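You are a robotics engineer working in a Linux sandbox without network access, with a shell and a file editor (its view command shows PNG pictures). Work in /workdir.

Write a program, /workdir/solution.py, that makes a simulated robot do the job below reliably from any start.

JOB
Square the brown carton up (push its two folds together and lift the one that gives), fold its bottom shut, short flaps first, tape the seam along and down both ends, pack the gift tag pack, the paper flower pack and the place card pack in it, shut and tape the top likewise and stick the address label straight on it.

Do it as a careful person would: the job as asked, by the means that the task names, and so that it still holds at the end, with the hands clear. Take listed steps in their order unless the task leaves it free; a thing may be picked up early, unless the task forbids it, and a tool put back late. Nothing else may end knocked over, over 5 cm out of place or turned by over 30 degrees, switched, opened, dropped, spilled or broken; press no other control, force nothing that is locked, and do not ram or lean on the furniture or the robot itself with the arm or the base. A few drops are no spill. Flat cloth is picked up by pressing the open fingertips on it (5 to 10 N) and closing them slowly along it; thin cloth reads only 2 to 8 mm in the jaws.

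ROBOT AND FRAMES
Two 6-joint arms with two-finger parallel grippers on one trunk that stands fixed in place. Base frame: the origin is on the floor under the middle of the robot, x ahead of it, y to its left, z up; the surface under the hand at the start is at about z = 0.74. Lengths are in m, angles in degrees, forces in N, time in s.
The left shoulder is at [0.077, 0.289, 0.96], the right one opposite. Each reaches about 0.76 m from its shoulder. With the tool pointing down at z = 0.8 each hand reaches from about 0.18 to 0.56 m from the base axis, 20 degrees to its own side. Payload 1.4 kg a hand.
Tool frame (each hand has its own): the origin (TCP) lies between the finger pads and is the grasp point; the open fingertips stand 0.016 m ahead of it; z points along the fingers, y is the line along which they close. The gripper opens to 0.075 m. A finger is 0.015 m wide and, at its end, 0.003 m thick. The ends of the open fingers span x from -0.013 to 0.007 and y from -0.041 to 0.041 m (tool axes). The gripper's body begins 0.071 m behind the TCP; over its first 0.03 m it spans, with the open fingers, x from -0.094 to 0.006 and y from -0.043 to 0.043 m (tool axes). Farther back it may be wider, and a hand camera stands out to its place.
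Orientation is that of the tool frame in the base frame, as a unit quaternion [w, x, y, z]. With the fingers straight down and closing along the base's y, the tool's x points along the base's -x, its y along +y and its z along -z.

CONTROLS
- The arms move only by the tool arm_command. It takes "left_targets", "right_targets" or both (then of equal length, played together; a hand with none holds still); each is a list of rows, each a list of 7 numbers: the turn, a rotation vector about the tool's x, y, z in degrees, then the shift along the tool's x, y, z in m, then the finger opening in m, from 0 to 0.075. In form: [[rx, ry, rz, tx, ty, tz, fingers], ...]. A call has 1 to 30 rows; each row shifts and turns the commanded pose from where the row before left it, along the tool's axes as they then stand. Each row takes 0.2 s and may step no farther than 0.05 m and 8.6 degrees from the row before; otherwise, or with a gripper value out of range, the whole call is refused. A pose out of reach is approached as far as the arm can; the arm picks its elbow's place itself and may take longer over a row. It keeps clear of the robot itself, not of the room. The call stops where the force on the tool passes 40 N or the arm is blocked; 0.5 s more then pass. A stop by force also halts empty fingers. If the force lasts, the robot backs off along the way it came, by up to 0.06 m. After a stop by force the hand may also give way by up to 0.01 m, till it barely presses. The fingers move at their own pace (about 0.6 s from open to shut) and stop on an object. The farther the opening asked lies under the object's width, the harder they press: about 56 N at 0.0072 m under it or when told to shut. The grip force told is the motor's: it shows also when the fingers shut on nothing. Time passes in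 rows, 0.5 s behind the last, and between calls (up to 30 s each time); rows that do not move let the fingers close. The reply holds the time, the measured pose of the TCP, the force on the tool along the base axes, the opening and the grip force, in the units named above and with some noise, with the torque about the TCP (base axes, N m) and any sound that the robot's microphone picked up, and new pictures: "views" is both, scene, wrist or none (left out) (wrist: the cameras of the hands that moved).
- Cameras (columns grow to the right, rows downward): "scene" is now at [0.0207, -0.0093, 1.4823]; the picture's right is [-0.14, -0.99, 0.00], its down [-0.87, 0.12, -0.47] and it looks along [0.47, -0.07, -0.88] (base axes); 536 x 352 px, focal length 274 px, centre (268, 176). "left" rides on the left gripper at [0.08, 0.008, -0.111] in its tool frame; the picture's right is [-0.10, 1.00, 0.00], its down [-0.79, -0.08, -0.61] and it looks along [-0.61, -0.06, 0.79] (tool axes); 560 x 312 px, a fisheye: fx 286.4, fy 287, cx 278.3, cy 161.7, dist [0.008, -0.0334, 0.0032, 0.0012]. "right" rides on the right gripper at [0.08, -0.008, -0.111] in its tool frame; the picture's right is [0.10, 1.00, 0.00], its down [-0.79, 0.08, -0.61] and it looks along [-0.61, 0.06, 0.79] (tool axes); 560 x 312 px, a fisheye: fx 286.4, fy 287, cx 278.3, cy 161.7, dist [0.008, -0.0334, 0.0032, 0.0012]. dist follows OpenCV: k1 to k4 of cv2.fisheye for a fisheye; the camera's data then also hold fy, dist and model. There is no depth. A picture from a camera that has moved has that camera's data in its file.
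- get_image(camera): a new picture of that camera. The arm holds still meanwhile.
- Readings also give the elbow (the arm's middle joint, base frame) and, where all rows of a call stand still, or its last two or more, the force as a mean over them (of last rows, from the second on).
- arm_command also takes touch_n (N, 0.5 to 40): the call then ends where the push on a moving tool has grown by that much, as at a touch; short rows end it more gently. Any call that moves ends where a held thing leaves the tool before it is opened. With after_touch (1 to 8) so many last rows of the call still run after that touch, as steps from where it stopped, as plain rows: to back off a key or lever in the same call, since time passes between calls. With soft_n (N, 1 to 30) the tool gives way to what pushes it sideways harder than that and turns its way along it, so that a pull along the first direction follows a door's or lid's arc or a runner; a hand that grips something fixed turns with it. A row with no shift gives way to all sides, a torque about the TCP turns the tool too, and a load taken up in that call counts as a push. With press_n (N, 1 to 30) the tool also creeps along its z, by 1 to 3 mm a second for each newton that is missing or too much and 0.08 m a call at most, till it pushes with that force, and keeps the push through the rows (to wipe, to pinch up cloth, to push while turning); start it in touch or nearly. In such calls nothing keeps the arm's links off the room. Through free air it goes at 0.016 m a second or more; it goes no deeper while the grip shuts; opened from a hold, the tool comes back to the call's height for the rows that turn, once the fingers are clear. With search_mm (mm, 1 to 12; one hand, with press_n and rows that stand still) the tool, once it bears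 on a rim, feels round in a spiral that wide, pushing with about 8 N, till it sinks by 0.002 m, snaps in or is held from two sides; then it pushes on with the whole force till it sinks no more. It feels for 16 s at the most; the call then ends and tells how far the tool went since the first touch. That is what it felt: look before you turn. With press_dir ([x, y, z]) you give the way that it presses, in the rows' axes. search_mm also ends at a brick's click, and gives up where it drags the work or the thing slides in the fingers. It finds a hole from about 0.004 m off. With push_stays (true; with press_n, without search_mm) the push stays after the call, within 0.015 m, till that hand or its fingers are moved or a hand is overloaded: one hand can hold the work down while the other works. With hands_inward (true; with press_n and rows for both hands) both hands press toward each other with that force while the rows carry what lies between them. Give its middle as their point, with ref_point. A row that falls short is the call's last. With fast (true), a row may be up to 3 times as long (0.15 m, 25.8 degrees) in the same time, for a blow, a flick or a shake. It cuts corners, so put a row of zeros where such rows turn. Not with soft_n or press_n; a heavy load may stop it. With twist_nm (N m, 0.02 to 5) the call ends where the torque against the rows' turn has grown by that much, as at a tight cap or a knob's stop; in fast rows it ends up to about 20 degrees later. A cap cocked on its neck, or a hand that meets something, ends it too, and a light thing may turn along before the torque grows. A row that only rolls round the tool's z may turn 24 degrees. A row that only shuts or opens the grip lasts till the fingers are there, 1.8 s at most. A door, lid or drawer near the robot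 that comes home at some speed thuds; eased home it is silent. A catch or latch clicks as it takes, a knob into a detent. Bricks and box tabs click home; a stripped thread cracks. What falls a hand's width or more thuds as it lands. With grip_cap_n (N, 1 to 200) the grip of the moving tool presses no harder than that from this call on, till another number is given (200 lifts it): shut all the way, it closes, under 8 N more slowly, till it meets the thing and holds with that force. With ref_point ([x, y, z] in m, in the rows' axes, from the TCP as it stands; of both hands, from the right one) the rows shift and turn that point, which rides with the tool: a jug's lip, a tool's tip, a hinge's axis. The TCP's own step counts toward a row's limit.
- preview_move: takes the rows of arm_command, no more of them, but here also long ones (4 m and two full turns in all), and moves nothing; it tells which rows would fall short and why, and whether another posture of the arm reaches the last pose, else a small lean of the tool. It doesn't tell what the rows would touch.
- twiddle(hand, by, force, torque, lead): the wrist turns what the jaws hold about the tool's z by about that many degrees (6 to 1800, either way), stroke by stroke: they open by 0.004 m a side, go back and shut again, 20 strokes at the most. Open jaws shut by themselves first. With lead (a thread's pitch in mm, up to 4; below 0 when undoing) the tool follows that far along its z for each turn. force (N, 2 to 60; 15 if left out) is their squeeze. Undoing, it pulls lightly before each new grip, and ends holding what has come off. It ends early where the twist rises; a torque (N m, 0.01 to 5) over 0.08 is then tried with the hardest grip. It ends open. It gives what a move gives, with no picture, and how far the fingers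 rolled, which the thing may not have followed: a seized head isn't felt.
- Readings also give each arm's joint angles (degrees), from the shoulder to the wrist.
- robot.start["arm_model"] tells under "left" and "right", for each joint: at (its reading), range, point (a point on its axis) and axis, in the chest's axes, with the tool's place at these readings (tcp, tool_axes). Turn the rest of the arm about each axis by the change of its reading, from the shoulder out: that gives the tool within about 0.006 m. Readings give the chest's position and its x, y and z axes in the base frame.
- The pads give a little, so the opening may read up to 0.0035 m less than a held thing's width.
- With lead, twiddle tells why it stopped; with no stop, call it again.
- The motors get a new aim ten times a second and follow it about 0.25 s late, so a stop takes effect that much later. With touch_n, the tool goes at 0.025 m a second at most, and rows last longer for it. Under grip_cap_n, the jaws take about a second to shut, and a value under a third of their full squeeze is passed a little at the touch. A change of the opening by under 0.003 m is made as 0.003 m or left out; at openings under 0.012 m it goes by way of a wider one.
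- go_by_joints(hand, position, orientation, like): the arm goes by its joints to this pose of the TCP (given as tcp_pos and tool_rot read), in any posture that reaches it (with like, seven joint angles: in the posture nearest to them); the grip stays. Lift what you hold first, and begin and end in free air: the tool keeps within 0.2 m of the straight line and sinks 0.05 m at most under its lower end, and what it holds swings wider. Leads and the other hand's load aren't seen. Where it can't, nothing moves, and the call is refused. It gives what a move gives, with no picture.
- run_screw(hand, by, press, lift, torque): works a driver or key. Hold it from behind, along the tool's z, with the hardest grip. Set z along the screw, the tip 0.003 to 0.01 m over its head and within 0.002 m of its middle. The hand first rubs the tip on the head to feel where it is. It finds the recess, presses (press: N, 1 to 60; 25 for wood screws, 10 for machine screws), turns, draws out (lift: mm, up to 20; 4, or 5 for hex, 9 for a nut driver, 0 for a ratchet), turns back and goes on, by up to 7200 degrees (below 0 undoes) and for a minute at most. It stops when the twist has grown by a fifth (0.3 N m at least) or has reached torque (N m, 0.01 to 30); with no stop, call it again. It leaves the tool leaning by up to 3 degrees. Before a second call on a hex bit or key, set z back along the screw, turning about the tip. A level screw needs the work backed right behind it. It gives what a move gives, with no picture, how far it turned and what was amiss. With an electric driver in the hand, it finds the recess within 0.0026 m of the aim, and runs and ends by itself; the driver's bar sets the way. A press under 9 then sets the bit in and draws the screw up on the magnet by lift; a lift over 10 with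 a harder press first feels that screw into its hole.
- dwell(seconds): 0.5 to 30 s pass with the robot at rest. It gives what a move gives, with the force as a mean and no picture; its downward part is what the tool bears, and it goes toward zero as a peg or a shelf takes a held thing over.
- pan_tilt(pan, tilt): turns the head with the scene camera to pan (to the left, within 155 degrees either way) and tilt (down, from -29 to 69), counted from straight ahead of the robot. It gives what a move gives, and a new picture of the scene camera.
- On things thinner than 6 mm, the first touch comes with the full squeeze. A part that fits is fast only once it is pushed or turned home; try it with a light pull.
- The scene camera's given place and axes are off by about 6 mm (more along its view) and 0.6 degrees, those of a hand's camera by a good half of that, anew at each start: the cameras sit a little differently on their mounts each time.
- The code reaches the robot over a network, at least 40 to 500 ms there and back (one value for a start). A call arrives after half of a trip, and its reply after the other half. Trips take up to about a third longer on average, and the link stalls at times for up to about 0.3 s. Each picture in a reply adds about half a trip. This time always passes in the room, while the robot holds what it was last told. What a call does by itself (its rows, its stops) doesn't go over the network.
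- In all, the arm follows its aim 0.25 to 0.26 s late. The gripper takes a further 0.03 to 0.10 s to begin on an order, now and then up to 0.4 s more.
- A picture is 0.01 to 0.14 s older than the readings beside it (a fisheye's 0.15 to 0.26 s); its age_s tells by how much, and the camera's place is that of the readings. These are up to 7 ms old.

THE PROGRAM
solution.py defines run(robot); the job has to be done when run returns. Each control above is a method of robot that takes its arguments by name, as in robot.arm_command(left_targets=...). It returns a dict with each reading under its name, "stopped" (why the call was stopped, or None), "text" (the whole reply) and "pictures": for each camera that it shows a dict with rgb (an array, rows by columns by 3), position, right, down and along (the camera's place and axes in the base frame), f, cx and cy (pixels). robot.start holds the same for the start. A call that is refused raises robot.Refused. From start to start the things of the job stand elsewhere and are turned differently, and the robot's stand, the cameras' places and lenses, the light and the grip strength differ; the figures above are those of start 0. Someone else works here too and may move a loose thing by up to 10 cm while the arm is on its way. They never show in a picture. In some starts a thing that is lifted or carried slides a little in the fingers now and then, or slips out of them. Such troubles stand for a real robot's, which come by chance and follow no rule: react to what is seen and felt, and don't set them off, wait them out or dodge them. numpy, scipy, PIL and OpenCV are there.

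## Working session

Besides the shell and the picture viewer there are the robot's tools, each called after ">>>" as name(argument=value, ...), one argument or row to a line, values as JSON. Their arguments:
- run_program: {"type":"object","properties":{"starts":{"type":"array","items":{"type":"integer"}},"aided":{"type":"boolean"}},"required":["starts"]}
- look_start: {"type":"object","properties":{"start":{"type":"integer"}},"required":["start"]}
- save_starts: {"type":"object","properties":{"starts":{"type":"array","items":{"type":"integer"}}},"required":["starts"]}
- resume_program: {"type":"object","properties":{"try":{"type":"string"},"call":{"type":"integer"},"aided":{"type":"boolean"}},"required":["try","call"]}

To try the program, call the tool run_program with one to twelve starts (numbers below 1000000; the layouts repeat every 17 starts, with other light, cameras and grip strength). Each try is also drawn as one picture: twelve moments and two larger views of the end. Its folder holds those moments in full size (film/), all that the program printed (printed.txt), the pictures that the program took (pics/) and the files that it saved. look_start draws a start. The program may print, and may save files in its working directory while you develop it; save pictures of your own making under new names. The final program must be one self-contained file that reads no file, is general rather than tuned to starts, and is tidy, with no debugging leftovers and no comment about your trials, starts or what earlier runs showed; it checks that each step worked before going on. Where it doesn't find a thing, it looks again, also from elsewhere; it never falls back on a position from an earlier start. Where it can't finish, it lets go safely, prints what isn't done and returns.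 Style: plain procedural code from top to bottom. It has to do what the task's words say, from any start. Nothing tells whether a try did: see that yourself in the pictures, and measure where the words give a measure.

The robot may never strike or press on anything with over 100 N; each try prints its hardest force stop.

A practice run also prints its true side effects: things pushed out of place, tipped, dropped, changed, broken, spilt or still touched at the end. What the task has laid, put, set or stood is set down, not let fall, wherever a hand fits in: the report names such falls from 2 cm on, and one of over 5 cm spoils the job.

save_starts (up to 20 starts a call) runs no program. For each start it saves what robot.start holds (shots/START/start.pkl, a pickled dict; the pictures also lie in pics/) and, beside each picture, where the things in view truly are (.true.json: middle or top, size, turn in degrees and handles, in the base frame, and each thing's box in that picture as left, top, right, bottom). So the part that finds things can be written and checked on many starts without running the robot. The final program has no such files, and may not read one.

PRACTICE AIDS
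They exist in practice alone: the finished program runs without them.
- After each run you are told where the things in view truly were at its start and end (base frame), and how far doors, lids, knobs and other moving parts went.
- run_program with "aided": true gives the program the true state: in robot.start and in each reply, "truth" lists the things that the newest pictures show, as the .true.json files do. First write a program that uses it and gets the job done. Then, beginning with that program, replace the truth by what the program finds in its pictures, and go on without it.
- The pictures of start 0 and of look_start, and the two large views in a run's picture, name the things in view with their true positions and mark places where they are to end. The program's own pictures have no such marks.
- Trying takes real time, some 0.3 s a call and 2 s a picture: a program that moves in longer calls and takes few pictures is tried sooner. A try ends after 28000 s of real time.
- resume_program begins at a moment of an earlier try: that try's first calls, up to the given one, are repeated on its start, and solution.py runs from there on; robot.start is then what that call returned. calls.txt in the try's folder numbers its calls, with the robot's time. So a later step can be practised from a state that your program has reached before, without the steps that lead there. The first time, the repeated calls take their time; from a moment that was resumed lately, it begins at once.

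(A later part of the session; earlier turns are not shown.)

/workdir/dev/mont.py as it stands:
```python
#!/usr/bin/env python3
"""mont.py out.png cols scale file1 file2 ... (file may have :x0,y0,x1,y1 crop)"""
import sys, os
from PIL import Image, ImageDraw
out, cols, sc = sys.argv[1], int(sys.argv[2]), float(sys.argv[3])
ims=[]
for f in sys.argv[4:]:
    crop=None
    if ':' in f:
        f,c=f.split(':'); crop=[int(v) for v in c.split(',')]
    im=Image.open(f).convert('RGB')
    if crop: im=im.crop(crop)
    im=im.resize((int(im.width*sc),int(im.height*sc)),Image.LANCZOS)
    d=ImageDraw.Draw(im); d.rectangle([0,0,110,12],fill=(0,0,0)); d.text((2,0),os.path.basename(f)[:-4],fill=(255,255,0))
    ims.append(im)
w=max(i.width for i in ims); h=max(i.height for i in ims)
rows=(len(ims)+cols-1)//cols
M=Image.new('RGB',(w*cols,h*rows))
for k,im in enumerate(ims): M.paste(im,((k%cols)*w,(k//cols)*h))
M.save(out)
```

View /workdir/pics/a.png

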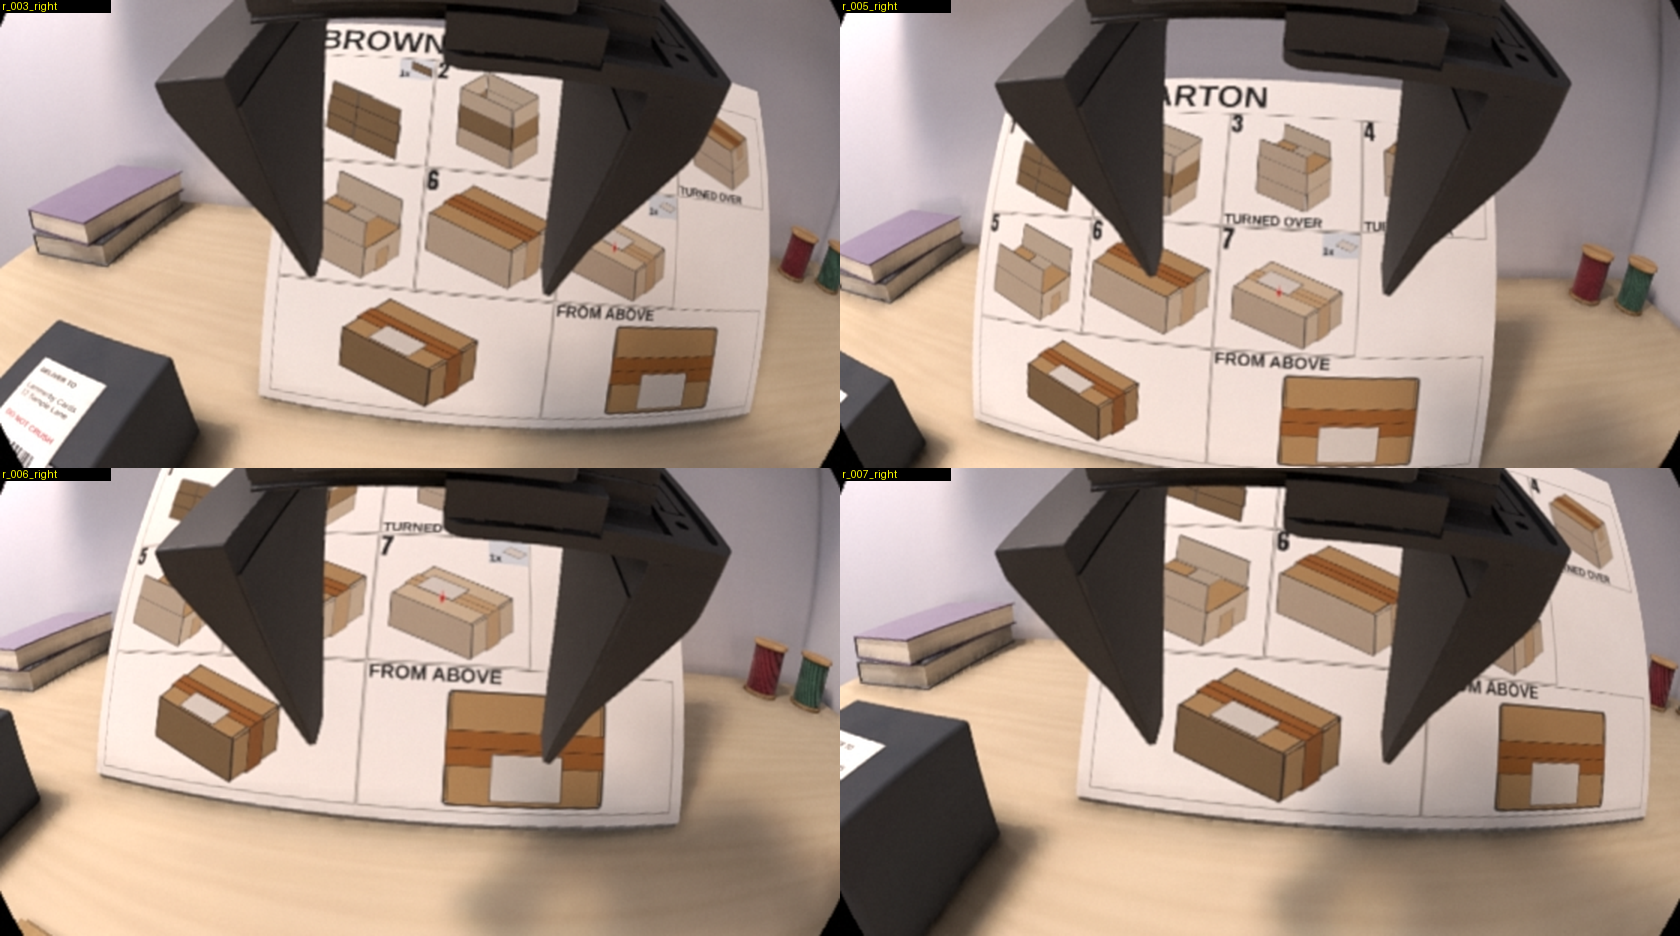

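View /workdir/pics/b.png

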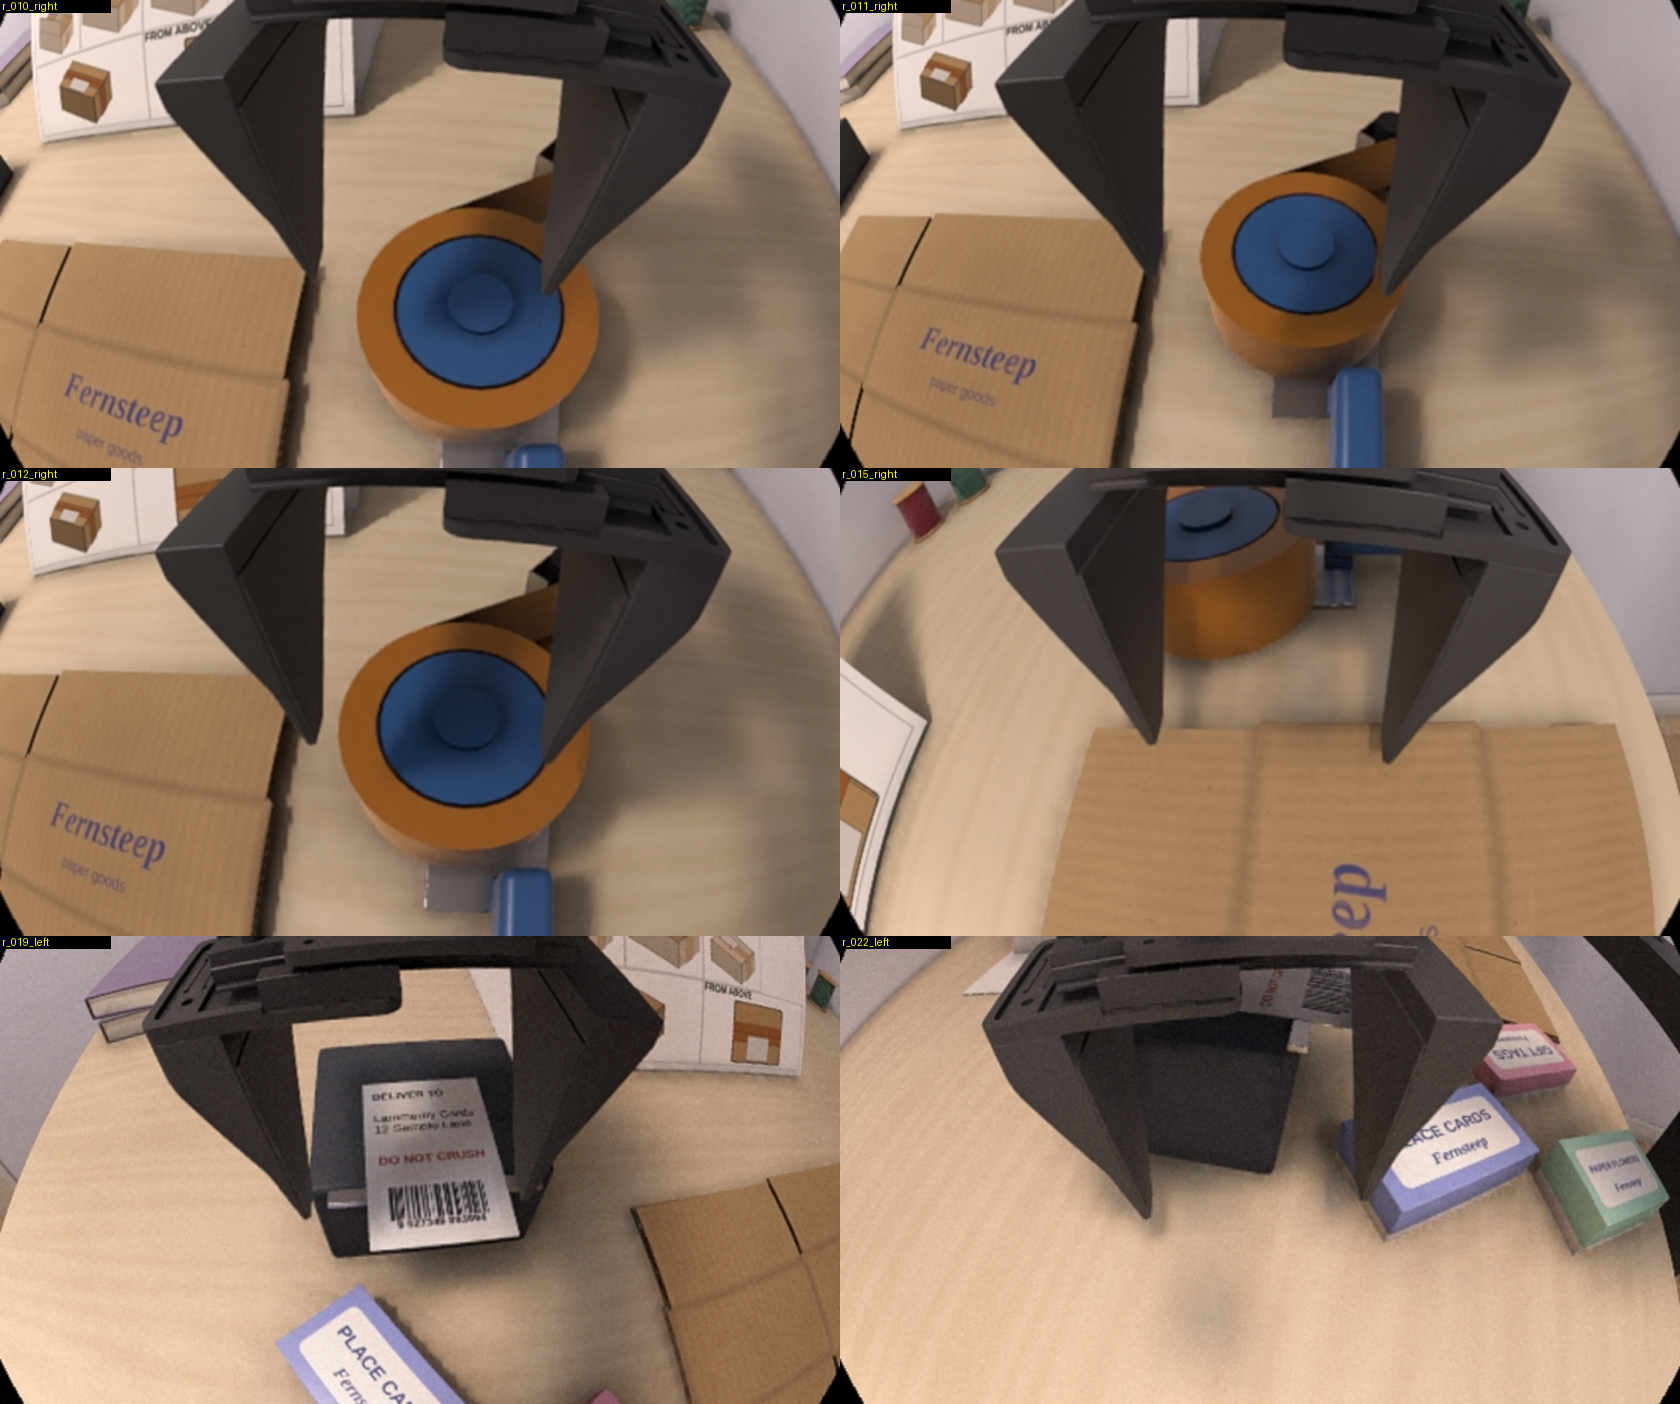

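```bash
cd /workdir/dev && cat > kin.py <<'E'
import math
import numpy as np
import cv2
from scipy.spatial.transform import Rotation as Rot

X, Y, Z = np.eye(3)
HANDS = ('left', 'right')
SIDE = {'left': 1.0, 'right': -1.0}
J_LO = np.array([-140., -80., 24., -82., 10., -112.])
J_HI = np.array([165., 110., 168., 81., 170., 112.])


def vec(*v):
    return np.array(v, float)


def unit(v):
    v = np.asarray(v, float)
    return v / np.linalg.norm(v)


def rot(axis, deg):
    return Rot.from_rotvec(unit(axis) * math.radians(deg)).as_matrix()


def rotvec(R):
    return np.degrees(Rot.from_matrix(R).as_rotvec())


def quat_to_mat(q):
    return Rot.from_quat([q[1], q[2], q[3], q[0]]).as_matrix()


def mat_to_quat(R):
    q = Rot.from_matrix(R).as_quat()
    return [float(q[3]), float(q[0]), float(q[1]), float(q[2])]


def frame(z, x):
    z = unit(z)
    x = np.asarray(x, float)
    x = unit(x - z * (x @ z))
    return np.column_stack([x, np.cross(z, x), z])


def fk(h, q, links=False):
    s = SIDE[h]
    az = -s * q[0]
    A = rot(Z, az)
    base = vec(0.06, 0.3 * s, 0.96)
    sh = base + A @ vec(0.02, 0, 0)
    R2 = A @ rot(Y, q[1])
    el = sh + R2 @ vec(0, 0, 0.264)
    R3 = R2 @ rot(Y, q[2])
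    w4 = el + R3 @ vec(-0.06, 0, 0.245)
    R4 = R3 @ rot(Y, q[3])
    w5 = w4 + R4 @ vec(0, 0, 0.074)
    R5 = R4 @ rot(X, -s * (q[4] - 90))
    R = R5 @ rot(Z, -s * q[5])
    p = w5 + R @ vec(0.044, 0, 0.1665)
    if links:
        return p, R, [sh, el, w4, w5]
    return p, R


def ik(h, p, R):
    """Joint angles, and by how many degrees they stay inside their ranges (below 0: out of reach)."""
    s = SIDE[h]
    w = p - R @ vec(0.044, 0, 0.1665) - vec(0.06, 0.3 * s, 0.96)
    az = math.degrees(math.atan2(w[1], w[0]))
    A = rot(Z, az)
    w = A.T @ w
    Rl = A.T @ R
    z = Rl[:, 2]
    pitch = math.degrees(math.atan2(z[0], z[2])) % 360
    if pitch > 300:
        pitch -= 360
    side = math.degrees(math.asin(np.clip(-z[1], -1, 1)))
    Rr = (rot(Y, pitch) @ rot(X, side)).T @ Rl
    roll = math.degrees(math.atan2(Rr[1, 0], Rr[0, 0]))
    u = w[0] - 0.02 - 0.074 * math.sin(math.radians(pitch))
    v = w[2] - 0.074 * math.cos(math.radians(pitch))
    a, b, d = 0.264, math.hypot(0.245, 0.06), math.hypot(u, v)
    c = (d * d - a * a - b * b) / (2 * a * b)
    bend = math.acos(np.clip(c, -1, 1))
    q2 = math.degrees(math.atan2(u, v) - math.atan2(b * math.sin(bend), a + b * math.cos(bend)))
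    q3 = math.degrees(bend + math.atan2(0.06, 0.245))
    q = vec(-s * az, q2, q3, pitch - q2 - q3, 90 - s * side, -s * roll)
    margin = min((q - J_LO).min(), (J_HI - q).min()) - max(0.0, d - a - b) * 1000
    return q, margin
E
python3 - <<'E'
import sys; sys.path.insert(0,'/workdir/dev')
from kin import *
np.set_printoptions(precision=4,suppress=True)
for h,q,p in [('left',[33.2, 19.6, 86.7, 73.4, 89.8, 33.1],[0.3183, 0.1015, 0.9571]),('right',[18.6, 46.1, 53.9, 50.9, 99.0, 16.5],[0.578, -0.1403, 0.9295]),('right',[-20.8, 33.9, 105.1, 31.3, 86.4, 69.1],[.45,-.3931,.797]),('left',[16.7, 61.3, 52.4, 66.0, 90.0, -56.3],[.5273,.1981,.8029]),('right',[-68.6, -2.0, 118.1, 59.8, 80.6, -68.1],[.1418,-.5452,.9247])]:
    P,R=fk(h,q); print(P,p,mat_to_quat(R), ik(h,P,R))
E
```

```text
[0.3184 0.1015 0.9569] [0.3183, 0.1015, 0.9571] [0.001237488625729147, 0.0008772294475411638, 0.9999946652172006, -0.0028928580221719118] (array([33.2, 19.6, 86.7, 73.4, 89.8, 33.1]), np.float64(7.600000000000037))
[ 0.578  -0.1401  0.929 ] [0.578, -0.1403, 0.9295] [0.2616925584537866, 0.002025008625293767, 0.9651441435630634, 0.0031122878883399277] (array([18.6, 46.1, 53.9, 50.9, 99. , 16.5]), np.float64(29.900000000000098))
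[ 0.4502 -0.3931  0.7967] [0.45, -0.3931, 0.797] [0.06430457300539275, 0.7017329670727004, 0.7067177988072169, 0.06313254044485238] (array([-20.8,  33.9, 105.1,  31.3,  86.4,  69.1]), np.float64(42.900000000000006))
[0.5273 0.198  0.8026] [0.5273, 0.1981, 0.8029] [0.0024632172792690104, 0.594820748326952, 0.8038541058447598, 0.0008868127884251139] (array([ 16.7,  61.3,  52.4,  66. ,  90. , -56.3]), np.float64(15.000000000000057))
[ 0.1421 -0.5453  0.9245] [0.1418, -0.5452, 0.9247] [0.08926245688859315, 0.0014148090049048603, 0.9960028378278069, -0.002925601587260603] (array([-68.6,  -2. , 118.1,  59.8,  80.6, -68.1]), np.float64(21.20000000000003))
```

```bash
cd /workdir/dev && cat > mot.py <<'E'

np.set_printoptions(precision=4, suppress=True, linewidth=200)
S = {}
DOWN = frame(-Z, -X)


def init(robot):
    S['robot'] = robot
    S['last'] = robot.start
    S['cmd'] = {h: pose(h) for h in HANDS}
    S['grip'] = {h: float(np.clip(robot.start[h + '_finger_gap'], 0, 0.075)) for h in HANDS}
    for h in HANDS:
        if robot.start[h + '_gripper_force'] > 3:
            S['grip'][h] = 0.0
    S['n'] = 0


def pose(h):
    r = S['last']
    return np.array(r[h + '_tcp_pos'], float), quat_to_mat(r[h + '_tool_rot'])


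def force(h):
    return np.array(S['last'][h + '_ft_force'])


def gap(h):
    return S['last'][h + '_finger_gap']


def go(left=None, right=None, step=0.035, turn=8.0, hold=0, tag='', **kw):
    """left, right: a waypoint (p, R, g) or a list of them; None in a waypoint keeps the value."""
    ways = {h: (w if isinstance(w, list) else [w]) for h, w in (('left', left), ('right', right)) if w is not None}
    count = max(len(w) for w in ways.values())
    cur = {h: (S['cmd'][h][0], S['cmd'][h][1], S['grip'][h]) for h in ways}
    rows = {h: [] for h in ways}
    worst = {h: (99, None) for h in ways}
    for k in range(count):
        nxt = {}
        n = 1
        for h, w in ways.items():
            t = tuple(w[min(k, len(w) - 1)]) + (None, None)
            nxt[h] = tuple(cur[h][i] if t[i] is None else (np.asarray(t[i], float) if i < 2 else t[i]) for i in range(3))
            n = max(n, math.ceil(np.linalg.norm(nxt[h][0] - cur[h][0]) / step - 1e-6),
                    math.ceil(np.linalg.norm(rotvec(cur[h][1].T @ nxt[h][1])) / turn - 1e-6))
        for h in ways:
            p, R, _ = cur[h]
            dp = (nxt[h][0] - p) / n
            rv = rotvec(R.T @ nxt[h][1]) / n
            for i in range(n):
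                rows[h].append([float(v) for v in (*rv, *(R.T @ dp), nxt[h][2])])
                R = R @ Rot.from_rotvec(np.radians(rv)).as_matrix()
                p = p + dp
                q, m = ik(h, p, R)
                if m < worst[h][0]:
                    worst[h] = (m, q.round(0))
        cur = nxt
    for h in ways:
        rows[h] += [[0.0] * 6 + [float(cur[h][2])]] * hold
        if worst[h][0] < 0:
            print('   !! reach', h, round(worst[h][0], 1), worst[h][1])
    total = len(next(iter(rows.values())))
    views = kw.pop('views', None)
    for i in range(0, total, 30):
        extra = dict(kw)
        if views and i + 30 >= total:
            extra['views'] = views
        r = S['robot'].arm_command(**{h + '_targets': rows[h][i:i + 30] for h in ways}, **extra)
        S['last'] = r
        S['n'] += 1
        if r['stopped']:
            break
    odd = [l for l in r['text'].split('\n') if not l.startswith(('t:', 'left_', 'right_', 'chest', 'head', 'left joints', 'right joints', 'pictures'))]
    for h in ways:
        S['grip'][h] = cur[h][2]
        pm, Rm = pose(h)
        S['cmd'][h] = (pm, Rm) if r['stopped'] or 'short' in r['text'] or 'press_n' in kw or 'soft_n' in kw else cur[h][:2]
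        print('#%d t%.0f' % (S['n'], r['t']), tag, h[0], pm.round(3), 'e', ((pm - cur[h][0]) * 1000).round(0), rotvec(Rm @ cur[h][1].T).round(0), 'F', r[h + '_ft_force'], 'g', r[h + '_finger_gap'], r[h + '_gripper_force'])
    if odd:
        print('    ', ' | '.join(odd)[:400])
    return r


def shot(cam):
    r = S['robot'].get_image(camera=cam)
    S['n'] += 1
    print('#%d' % S['n'], 'pic', cam)
    S['pic'] = r
    return r


def truth(r=None, only=''):
    r = r or S.get('pic')
    out = []
    for t in r.get('truth', []):
        if only in t['name']:
            n = t['name'].replace('brown carton', 'C').replace(' flap', '').replace('bottom', 'B').replace('top', 'T')
            if 'now' in t:
                out.append('%s %.0f' % (n, t['now']))
            elif 'centre' in t and (only or 'pack' not in n and 'feeder' not in n and 'leaflet' not in n):
                out.append('%s %s y%.0f t%s' % (n, t['centre'], t['yaw'], t['tilt']))
            elif 'top' in t:
                out.append('%s %s' % (n, t['top']))
    print('     T:', '; '.join(out))


CAM_P = {'left': vec(0.08, 0.008, -0.111), 'right': vec(0.08, -0.008, -0.111)}


def look_pose(h, cam, target, off=20):
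    """Tool pose that puts the camera at cam, with target off degrees above the picture's middle."""
    d = unit(np.asarray(target) - cam)
    a = math.radians(37.6 - off)
    dt = vec(-math.sin(a), 0, math.cos(a))
    best = None
    for k in range(0, 360, 10):
        F = frame(d, rot(d, k) @ np.cross(d, vec(0.3, 0.5, 0.8)))
        R = F @ frame(dt, X).T
        p = cam - R @ CAM_P[h]
        q, m = ik(h, p, R)
        low = min((p + R @ vec(x, y, z))[2] for x, y, z in [(0, .04, .016), (0, -.04, .016), (-.094, .045, -.07), (-.094, -.045, -.07)])
        sc = min(m, 15) + min(low - 0.82, 0) * 300 - abs(q[5]) * 0.02
        if best is None or sc > best[0]:
            best = (sc, p, R, m, low)
    print('look', best[1], best[3], best[4])
    return best[1], best[2]
E
cat > b.sh <<'E'
#!/bin/bash
# b.sh file... : build solution.py from the dev parts
cd /workdir/dev; cat kin.py mot.py "$@" > ../solution.py; python3 -m py_compile ../solution.py && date
E
chmod +x b.sh
cat > e2.py <<'E'
def run(robot):
    init(robot)
    go(left=([0.30, 0.35, 0.96], DOWN), right=([0.40, -0.45, 0.9], DOWN))
    head = vec(0.57, -0.54, 0.77)
    for cam, tg in [([0.50, -0.54, 0.95], head), ([0.55,-0.45,0.94], head), ([0.48,-0.62,0.94], head), ([0.40,-0.60,0.96], [0.46,-0.55,0.76]), ([0.3,-0.52,0.97],[0.36,-0.52,0.77])]:
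        go(right=look_pose('right', np.array(cam), tg), views='wrist', hold=1)
    go(right=([0.385, -0.532, 0.86], DOWN), views='wrist', hold=1)
    go(right=([0.385, -0.532, 0.769], DOWN), step=0.02, views='wrist', hold=1)
    go(right=(None, None, 0.0), hold=3, views='wrist')
    go(right=([0.385, -0.532, 0.87], DOWN), step=0.02, views='both', hold=2)
    truth(S['last'], 'gun')
E
./b.sh e2.py
```

```text
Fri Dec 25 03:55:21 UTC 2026
```

>>> run_program(
  starts=[0],
  aided=true,
)

```text
start 0: the program ran to its end; ended at 17 s after 10 calls; force stops 2, the hardest at 42 N; side effects: order gun is still touched; picture: runs/004_start0/film.png
truly, at the start (base frame, m): brown carton middle [0.417, -0.15, 0.742], turned -90.0 degrees; gift tag pack middle [0.37, 0.026, 0.752], turned 28.0 degrees; brown carton inside top [0.377, -0.15, 0.818], turned -90.0 degrees; paper flower pack middle [0.328, 0.137, 0.757], turned -158.0 degrees; place card pack middle [0.443, 0.137, 0.755], turned -147.0 degrees; address label middle [0.544, 0.1, 0.815], turned -90.0 degrees; brown carton front bottom flap middle [0.333, -0.15, 0.742], turned to 0.0 degrees (shut 90.0, open 0.0); brown carton left bottom flap middle [0.337, -0.115, 0.748], turned to 0.0 degrees (shut 90.0, open 0.0); brown carton back bottom flap middle [0.333, -0.3, 0.751], turned to 0.0 degrees (shut 90.0, open 0.0); brown carton left wall middle [0.417, -0.115, 0.748], turned to 2.0 degrees (shut 90.0, open 0.0); brown carton back wall middle [0.417, -0.3, 0.751], turned to 178.0 degrees (shut 90.0, open 0.0); brown carton front top flap middle [0.501, -0.15, 0.742], turned to 0.0 degrees (shut 90.0, open 0.0); brown carton left top flap middle [0.497, -0.115, 0.748], turned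 to 0.0 degrees (shut 90.0, open 0.0); brown carton back top flap middle [0.501, -0.3, 0.751], turned to 0.0 degrees (shut 90.0, open 0.0); label feeder middle [0.577, 0.1, 0.777], turned -90.0 degrees; blue tape gun middle [0.457, -0.515, 0.769], turned 0.0 degrees
truly, at the end (base frame, m): brown carton middle [0.417, -0.15, 0.742], turned -90.0 degrees; gift tag pack middle [0.37, 0.026, 0.752], turned 28.0 degrees; brown carton inside top [0.377, -0.15, 0.818], turned -90.0 degrees; paper flower pack middle [0.328, 0.137, 0.757], turned -158.0 degrees; place card pack middle [0.443, 0.137, 0.755], turned -147.0 degrees; address label middle [0.544, 0.1, 0.815], turned -90.0 degrees; blue tape gun middle [0.454, -0.507, 0.864], turned -2.0 degrees; brown carton right wall middle [0.417, -0.335, 0.744], turned to 2.0 degrees (shut 90.0, open 0.0); brown carton right bottom flap middle [0.337, -0.335, 0.744], turned to -0.0 degrees (shut 90.0, open 0.0); brown carton right top flap middle [0.497, -0.335, 0.744], turned to -0.0 degrees (shut 90.0, open 0.0); brown carton back wall middle [0.417, -0.3, 0.751], turned to 178.0 degrees (shut 90.0, open 0.0); brown carton back bottom flap middle [0.333, -0.3, 0.751], turned to 0.0 degrees (shut 90.0, open 0.0); brown carton back top flap middle [0.501, -0.3, 0.751], turned to 0.0 degrees (shut 90.0, open 0.0); brown carton front bottom flap middle [0.333, -0.15, 0.742], turned to 0.0 degrees (shut 90.0, open 0.0); brown carton front top flap middle [0.501, -0.15, 0.742], turned to 0.0 degrees (shut 90.0, open 0.0); label feeder middle [0.577, 0.1, 0.777], turned -90.0 degrees
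truly, parts that move: brown carton front bottom flap turns from 90 (shut) to 0 (open) degrees: 0 at the start, 0 to 0 on the way, 0 at the end; brown carton left bottom flap turns from 90 (shut) to 0 (open) degrees: 0 at the start, 0 to 0 on the way, 0 at the end; brown carton back bottom flap turns from 90 (shut) to 0 (open) degrees: 0 at the start, 0 to 0 on the way, 0 at the end; brown carton left wall turns from 90 (shut) to 0 (open) degrees: 2 at the start, 2 to 2 on the way, 2 at the end; brown carton back wall turns from 90 (shut) to 0 (open) degrees: 178 at the start, 178 to 178 on the way, 178 at the end; brown carton front top flap turns from 90 (shut) to 0 (open) degrees: 0 at the start, 0 to 0 on the way, 0 at the end; brown carton left top flap turns from 90 (shut) to 0 (open) degrees: 0 at the start, 0 to 0 on the way, 0 at the end; brown carton back top flap turns from 90 (shut) to 0 (open) degrees: 0 at the start, 0 to 0 on the way, 0 at the end
#1 t2  l [0.299 0.35  0.959] e [-1.  1. -1.] [ 0. -0.  0.] F [-0.3, -0.8, -1.0] g 0.075 0.0
#1 t2  r [ 0.399 -0.451  0.899] e [-1. -1. -1.] [-0.  0. -0.] F [-4.2, 2.6, 0.4] g 0.075 0.0
look [ 0.5662 -0.5017  0.8363] 20.318852760371364 0.8096400056580965
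#2 t4  r [ 0.567 -0.501  0.836] e [ 1.  0. -0.] [ 0. -0. -0.] F [2.4, 0.3, -0.6] g 0.075 0.0
look [ 0.5562 -0.5487  0.8451] 23.50294406875289 0.8197931950415909
   !! reach right -24.8 [-23.  76.  14.  76.  97.   6.]
#3 t6  r [ 0.575 -0.509  0.851] e [19. 40.  6.] [-29.  26. 122.] F [-1.2, 2.4, 14.1] g 0.0749 0.1
     right hand out of reach, approached as far as the arm can: row 4 (row 4: the arm can't take that pose from this posture; short by 0.002 m and 4.0 degrees)
look [ 0.5437 -0.5331  0.8554] 22.59575389959447 0.832093567713381
#4 t7  r [ 0.583 -0.511  0.864] e [39. 22.  9.] [-10.   0. -40.] F [-13.5, 2.6, -1.2] g 0.075 0.0
     stops so far: 1, the hardest at 42 N | stopped in row 2 (right hand): the force on the tool passed its limit at 42 N (the readings are from after the stop); the commanded pose is now the measured one
look [ 0.4597 -0.5365  0.8542] 15.5894707345455 0.8374037559448113
#5 t8  r [ 0.574 -0.508  0.85 ] e [115.  28.  -4.] [-12. -12. -21.] F [5.9, -1.5, 0.5] g 0.075 0.0
     stops so far: 2, the hardest at 42 N | stopped in row 1 (right hand): the force on the tool passed its limit at 40 N (the readings are from after the stop); the commanded pose is now the measured one
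look [ 0.3788 -0.5241  0.8579] 15.218973583038306 0.8388083209422134
#6 t10  r [ 0.379 -0.522  0.857] e [ 0.  2. -1.] [0. 1. 0.] F [5.2, -3.5, 0.6] g 0.075 0.0
     stops so far: 2, the hardest at 42 N
#7 t11  r [ 0.389 -0.533  0.861] e [ 4. -1.  1.] [-0. -1. -0.] F [3.5, -1.9, -0.2] g 0.075 0.0
     stops so far: 2, the hardest at 42 N
#8 t13  r [ 0.389 -0.532  0.771] e [ 4. -0.  2.] [ 0. -1. -0.] F [0.1, -0.6, 1.0] g 0.075 0.1
     stops so far: 2, the hardest at 42 N
#9 t15  r [ 0.388 -0.534  0.77 ] e [ 3. -2.  1.] [-1. -0. -0.] F [-1.0, 1.0, 0.2] g 0.0219 55.8
     stops so far: 2, the hardest at 42 N
#10 t17  r [ 0.384 -0.532  0.869] e [-1. -0. -1.] [-0.  0. -0.] F [2.5, -1.1, -4.7] g 0.0219 56.4
     stops so far: 2, the hardest at 42 N
     T: blue tape gun [0.454, -0.507, 0.864] y-2 t4
```

```bash
cd /workdir/runs/004_start0/pics; ls *.png; /workdir/dev/mont.py /workdir/pics/a.png 2 1.4 002_right.png 003_right.png 006_right.png 008_right.png 010_right.png 010_scene.png
```

```text
000_left.png
000_right.png
000_scene.png
002_right.png
003_right.png
005_right.png
006_right.png
007_right.png
008_right.png
009_right.png
011_right.png
012_right.png
012_scene.pngTraceback (most recent call last):
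  File "/workdir/dev/mont.py", line 11, in <module>
    im=Image.open(f).convert('RGB')
       ~~~~~~~~~~^^^
    fp = builtins.open(filename, "rb")
FileNotFoundError: [Errno 2] No such file or directory: '010_right.png'
```

View /workdir/pics/a.png

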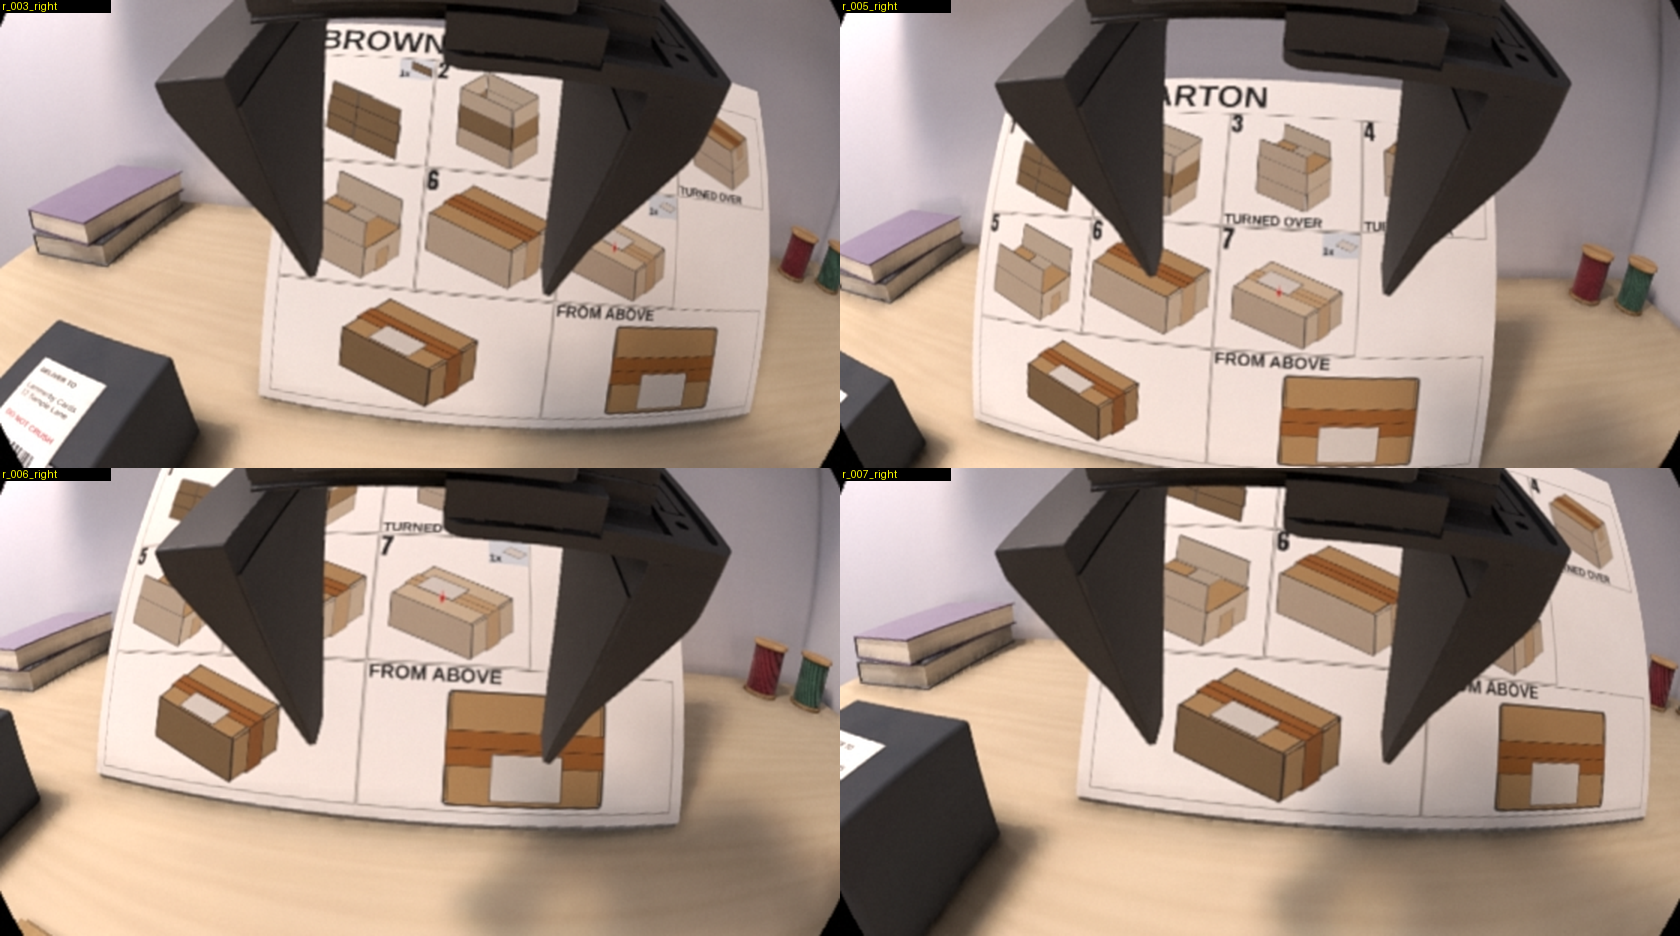

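```bash
cd /workdir/dev; cat > v.py <<'E'
#!/usr/bin/env python3
"""v.py run cols scale sel... ; run = number or 'last'; sel = index into the sorted pictures (after the start's), a:b range, f<k> film; optional @x0,y0,x1,y1"""
import sys, os, glob
from PIL import Image, ImageDraw
run, cols, sc = sys.argv[1], int(sys.argv[2]), float(sys.argv[3])
d = sorted(glob.glob('/workdir/runs/*'))[-1] if run=='last' else glob.glob('/workdir/runs/%03d_*'%int(run))[0]
allp=[f for f in sorted(glob.glob(d+'/pics/*.png')) if not os.path.basename(f).startswith('000_')]
film=sorted(glob.glob(d+'/film/*.png'))
ims=[]
if os.path.exists('/workdir/pics/a.png'): os.remove('/workdir/pics/a.png')
for s in sys.argv[4:]:
    crop=None
    if '@' in s:
        s,c=s.split('@'); crop=[int(v) for v in c.split(',')]
    src=allp
    if s[0]=='f': src=film; s=s[1:]
    elif s[0] in 'slr':
        src=[f for f in allp if {'s':'scene','l':'left','r':'right'}[s[0]] in os.path.basename(f)]; s=s[1:]
    elif s[0]=='u':
        src=sorted(f for f in glob.glob(d+'/*.png')+glob.glob(d+'/*.jpg') if not f.endswith('film.png')); s=s[1:]
    fs = src[slice(*[int(v) if v else None for v in s.split(':')])] if ':' in s else [src[int(s)]]
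    for f in fs:
        im=Image.open(f).convert('RGB')
        if crop: im=im.crop(crop)
        im=im.resize((int(im.width*sc),int(im.height*sc)),Image.LANCZOS)
        n=os.path.basename(f)[:-4]
        dr=ImageDraw.Draw(im); dr.rectangle([0,0,6*len(n)+4,12],fill=(0,0,0)); dr.text((2,0),n,fill=(255,255,0))
        ims.append(im)
w=max(i.width for i in ims); h=max(i.height for i in ims)
rows=(len(ims)+cols-1)//cols
M=Image.new('RGB',(w*min(cols,len(ims)),h*rows))
for k,im in enumerate(ims): M.paste(im,((k%cols)*w,(k//cols)*h))
M.save('/workdir/pics/a.png'); print(d,len(allp),M.size)
E
chmod +x v.py; ./v.py 4 2 1.3 0:3 4 -2 -1
```

```text
/workdir/runs/004_start0 10 (1456, 1371)
```

View /workdir/pics/a.png

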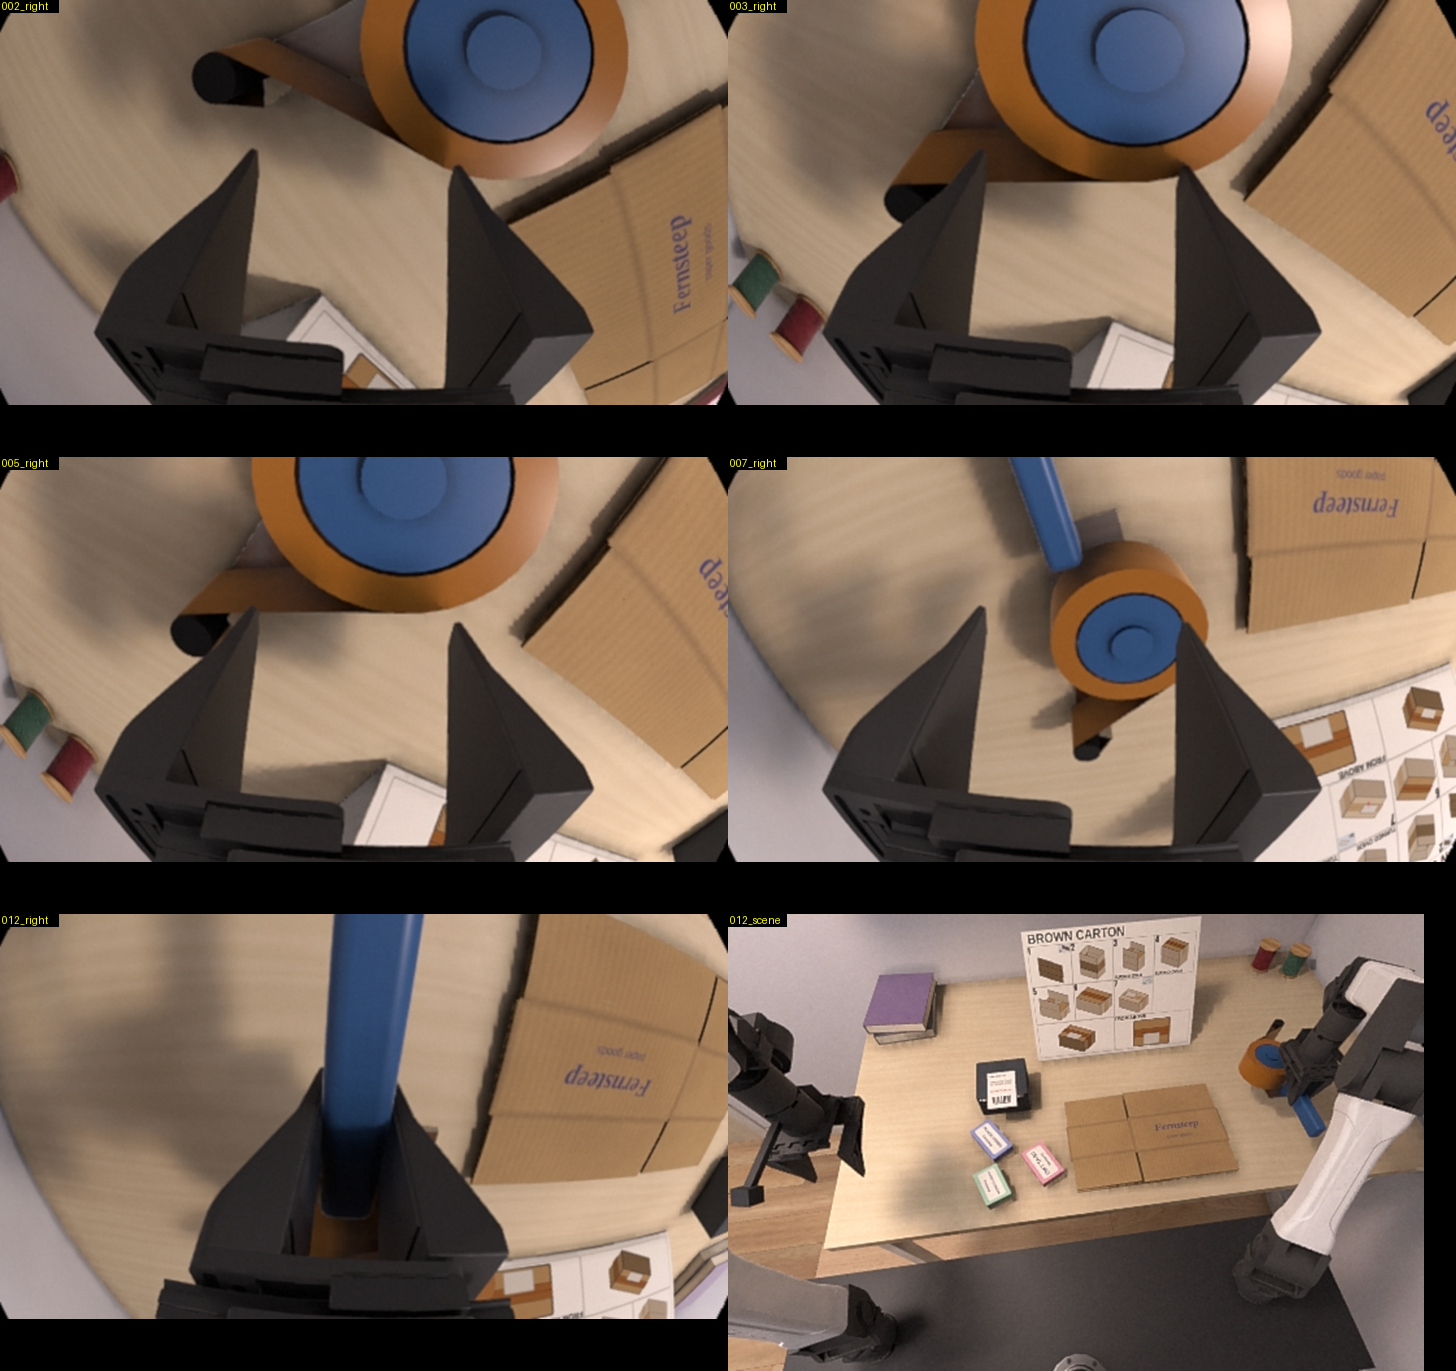

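```bash
cd /workdir/dev; cat > e3.py <<'E'
def run(robot):
    init(robot)
    Rr = rot(Z, 90) @ DOWN
    go(right=[([0.385, -0.532, 0.92], DOWN), ([0.36, -0.22, 0.92], Rr), ([0.36, -0.22, 0.86], Rr)])
    tip = vec(0.36, 0.0, 0.85)
    Rl = rot(Z, -90) @ DOWN
    go(left=[([0.40, 0.15, 0.96], Rl), ([0.37, -0.02, 0.925], rot(X, -15) @ Rl)], hold=2, views='both')
    truth(S['last'], 'gun')
    go(left=([0.35, -0.045, 0.925], rot(X, 0) @ Rl), hold=2, views='wrist')
    go(left=[([0.35, 0.05, 0.95], Rl), ([0.35, 0.06, 0.84], rot(X, -35) @ Rl)], hold=2, views='wrist')
    go(left=([0.35, 0.1, 0.9], Rl))
    # roll the gun about its length: the roller's side faces up
    for a in (-45, -85):
        go(right=([0.36, -0.22, 0.85], rot(Y, a) @ Rr), left=([0.36, 0.05, 0.96], Rl))
        go(left=([0.36, -0.03, 0.93], Rl), hold=2, views='both')
        truth(S['last'], 'gun')
E
./b.sh e3.py
```

```text
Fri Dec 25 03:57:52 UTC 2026
```

>>> resume_program(
  try="runs/004_start0",
  call=10,
  aided=true,
)

```text
start 0: the program ran to its end; ended at 37 s after 9 calls; force stops 2, the hardest at 42 N; side effects: order gun is still touched; picture: runs/005_start0/film.png
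truly, at the start (base frame, m): brown carton middle [0.417, -0.15, 0.742], turned -90.0 degrees; gift tag pack middle [0.37, 0.026, 0.752], turned 28.0 degrees; brown carton inside top [0.377, -0.15, 0.818], turned -90.0 degrees; paper flower pack middle [0.328, 0.137, 0.757], turned -158.0 degrees; place card pack middle [0.443, 0.137, 0.755], turned -147.0 degrees; address label middle [0.544, 0.1, 0.815], turned -90.0 degrees; brown carton front bottom flap middle [0.333, -0.15, 0.742], turned to 0.0 degrees (shut 90.0, open 0.0); brown carton left bottom flap middle [0.337, -0.115, 0.748], turned to 0.0 degrees (shut 90.0, open 0.0); brown carton back bottom flap middle [0.333, -0.3, 0.751], turned to 0.0 degrees (shut 90.0, open 0.0); brown carton left wall middle [0.417, -0.115, 0.748], turned to 2.0 degrees (shut 90.0, open 0.0); brown carton back wall middle [0.417, -0.3, 0.751], turned to 178.0 degrees (shut 90.0, open 0.0); brown carton front top flap middle [0.501, -0.15, 0.742], turned to 0.0 degrees (shut 90.0, open 0.0); brown carton left top flap middle [0.497, -0.115, 0.748], turned to 0.0 degrees (shut 90.0, open 0.0); brown carton back top flap middle [0.501, -0.3, 0.751], turned to 0.0 degrees (shut 90.0, open 0.0); label feeder middle [0.577, 0.1, 0.777], turned -90.0 degrees; blue tape gun middle [0.457, -0.515, 0.769], turned 0.0 degrees
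truly, at the end (base frame, m): brown carton middle [0.418, -0.15, 0.742], turned -91.0 degrees; gift tag pack middle [0.37, 0.026, 0.752], turned 28.0 degrees; brown carton inside top [0.379, -0.15, 0.818], turned -91.0 degrees; paper flower pack middle [0.328, 0.137, 0.757], turned -158.0 degrees; place card pack middle [0.443, 0.137, 0.755], turned -147.0 degrees; address label middle [0.544, 0.1, 0.815], turned -90.0 degrees; blue tape gun middle [0.375, -0.156, 0.818], turned 86.0 degrees; brown carton back wall middle [0.417, -0.3, 0.751], turned to 178.0 degrees (shut 90.0, open 0.0); brown carton back bottom flap middle [0.333, -0.299, 0.751], turned to 0.0 degrees (shut 90.0, open 0.0); brown carton front bottom flap middle [0.335, -0.149, 0.742], turned to 0.0 degrees (shut 90.0, open 0.0); brown carton left bottom flap middle [0.339, -0.114, 0.748], turned to 0.3 degrees (shut 90.0, open 0.0); brown carton left wall middle [0.419, -0.115, 0.748], turned to 2.0 degrees (shut 90.0, open 0.0); brown carton back top flap middle [0.501, -0.301, 0.751], turned to 0.0 degrees (shut 90.0, open 0.0); brown carton front top flap middle [0.502, -0.151, 0.742], turned to 0.0 degrees (shut 90.0, open 0.0); brown carton left top flap middle [0.499, -0.116, 0.748], turned to 0.0 degrees (shut 90.0, open 0.0); label feeder middle [0.577, 0.1, 0.777], turned -90.0 degrees
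truly, parts that move: brown carton front bottom flap turns from 90 (shut) to 0 (open) degrees: 0 at the start, 0 to 0 on the way, 0 at the end; brown carton left bottom flap turns from 90 (shut) to 0 (open) degrees: 0 at the start, 0 to 0.4 on the way, 0.3 at the end; brown carton back bottom flap turns from 90 (shut) to 0 (open) degrees: 0 at the start, 0 to 0 on the way, 0 at the end; brown carton left wall turns from 90 (shut) to 0 (open) degrees: 2 at the start, 2 to 2 on the way, 2 at the end; brown carton back wall turns from 90 (shut) to 0 (open) degrees: 178 at the start, 178 to 178 on the way, 178 at the end; brown carton front top flap turns from 90 (shut) to 0 (open) degrees: 0 at the start, 0 to 0 on the way, 0 at the end; brown carton left top flap turns from 90 (shut) to 0 (open) degrees: 0 at the start, 0 to 0 on the way, 0 at the end; brown carton back top flap turns from 90 (shut) to 0 (open) degrees: 0 at the start, 0 to 0 on the way, 0 at the end
#1 t21  r [ 0.362 -0.221  0.863] e [ 2. -1.  3.] [-1. -1.  0.] F [0.2, 0.1, -2.1] g 0.0219 57.0
     stops so far: 2, the hardest at 42 N
#2 t25  l [ 0.371 -0.02   0.927] e [ 1. -0.  2.] [ 0. -0. -0.] F [-2.1, 2.2, -0.1] g 0.075 0.1
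     stops so far: 2, the hardest at 42 N
     T: blue tape gun [0.346, -0.163, 0.855] y89 t6
   !! reach left -9.0 [ 53.  57.  34.  90.  90. -37.]
#3 t27  l [ 0.36  -0.033  0.926] e [10. 12.  1.] [-8. -0. -0.] F [4.3, -4.2, 0.6] g 0.075 0.1
     left hand out of reach, approached as far as the arm can: row 2 (row 2: the arm would meet the other arm; short by 0.016 m and 8.0 degrees) | stops so far: 2, the hardest at 42 N
#4 t29  l [0.35 0.06 0.84] e [-0.  0.  0.] [0. 0. 0.] F [-1.3, 0.0, 0.3] g 0.075 0.0
     stops so far: 2, the hardest at 42 N
#5 t31  l [0.348 0.102 0.899] e [-2.  2. -1.] [0. 0. 0.] F [0.1, 0.5, -0.5] g 0.075 0.0
     stops so far: 2, the hardest at 42 N
   !! reach left -0.3 [ 44.  34.  64.  81.  90. -46.]
#6 t33  l [0.357 0.049 0.958] e [-3. -1. -2.] [-0.  0.  0.] F [-3.7, 4.4, -1.8] g 0.075 0.0
#6 t33  r [ 0.357 -0.224  0.846] e [-3. -4. -4.] [-1.  1.  1.] F [0.8, -0.6, -2.1] g 0.0219 56.3
     stops so far: 2, the hardest at 42 N
   !! reach left -7.8 [ 51.  54.  37.  89.  90. -39.]
#7 t34  l [ 0.36  -0.027  0.931] e [0. 3. 1.] [-0. -0.  0.] F [-4.0, 5.8, -2.4] g 0.075 0.0
     left hand out of reach, approached as far as the arm can: row 3 (row 3: the arm would meet the other arm; short by 0.006 m and 0.0 degrees) | stops so far: 2, the hardest at 42 N
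     T: blue tape gun [0.352, -0.168, 0.813] y87 t41
   !! reach left -3.7 [ 50.  47.  47.  85.  90. -40.]
   !! reach right -50.5 [  43.   63.  166. -133.  133.  -85.]
#8 t36  l [0.358 0.038 0.954] e [ -2. -12.  -6.] [1. 1. 0.] F [3.1, -4.8, 1.5] g 0.075 0.0
#8 t36  r [ 0.363 -0.217  0.853] e [3. 3. 3.] [ 1. 14.  1.] F [-1.8, -0.2, 6.1] g 0.0219 56.0
     right hand out of reach, approached as far as the arm can: row 4 (row 4: joint 4 at its end (1 is at the shoulder); short by 0.0 m and 7.0 degrees) | stops so far: 2, the hardest at 42 N
   !! reach left -7.8 [ 51.  54.  37.  89.  90. -39.]
#9 t37  l [ 0.364 -0.033  0.932] e [ 4. -3.  2.] [-1. -1. -0.] F [-3.0, 3.2, -1.6] g 0.075 0.0
     stops so far: 2, the hardest at 42 N
     T: blue tape gun [0.375, -0.156, 0.818] y86 t69
```

```bash
cd /workdir/dev; ./v.py last 2 1.4 l: s-1
```

```text
/workdir/runs/005_start0 10 (1568, 1476)
```

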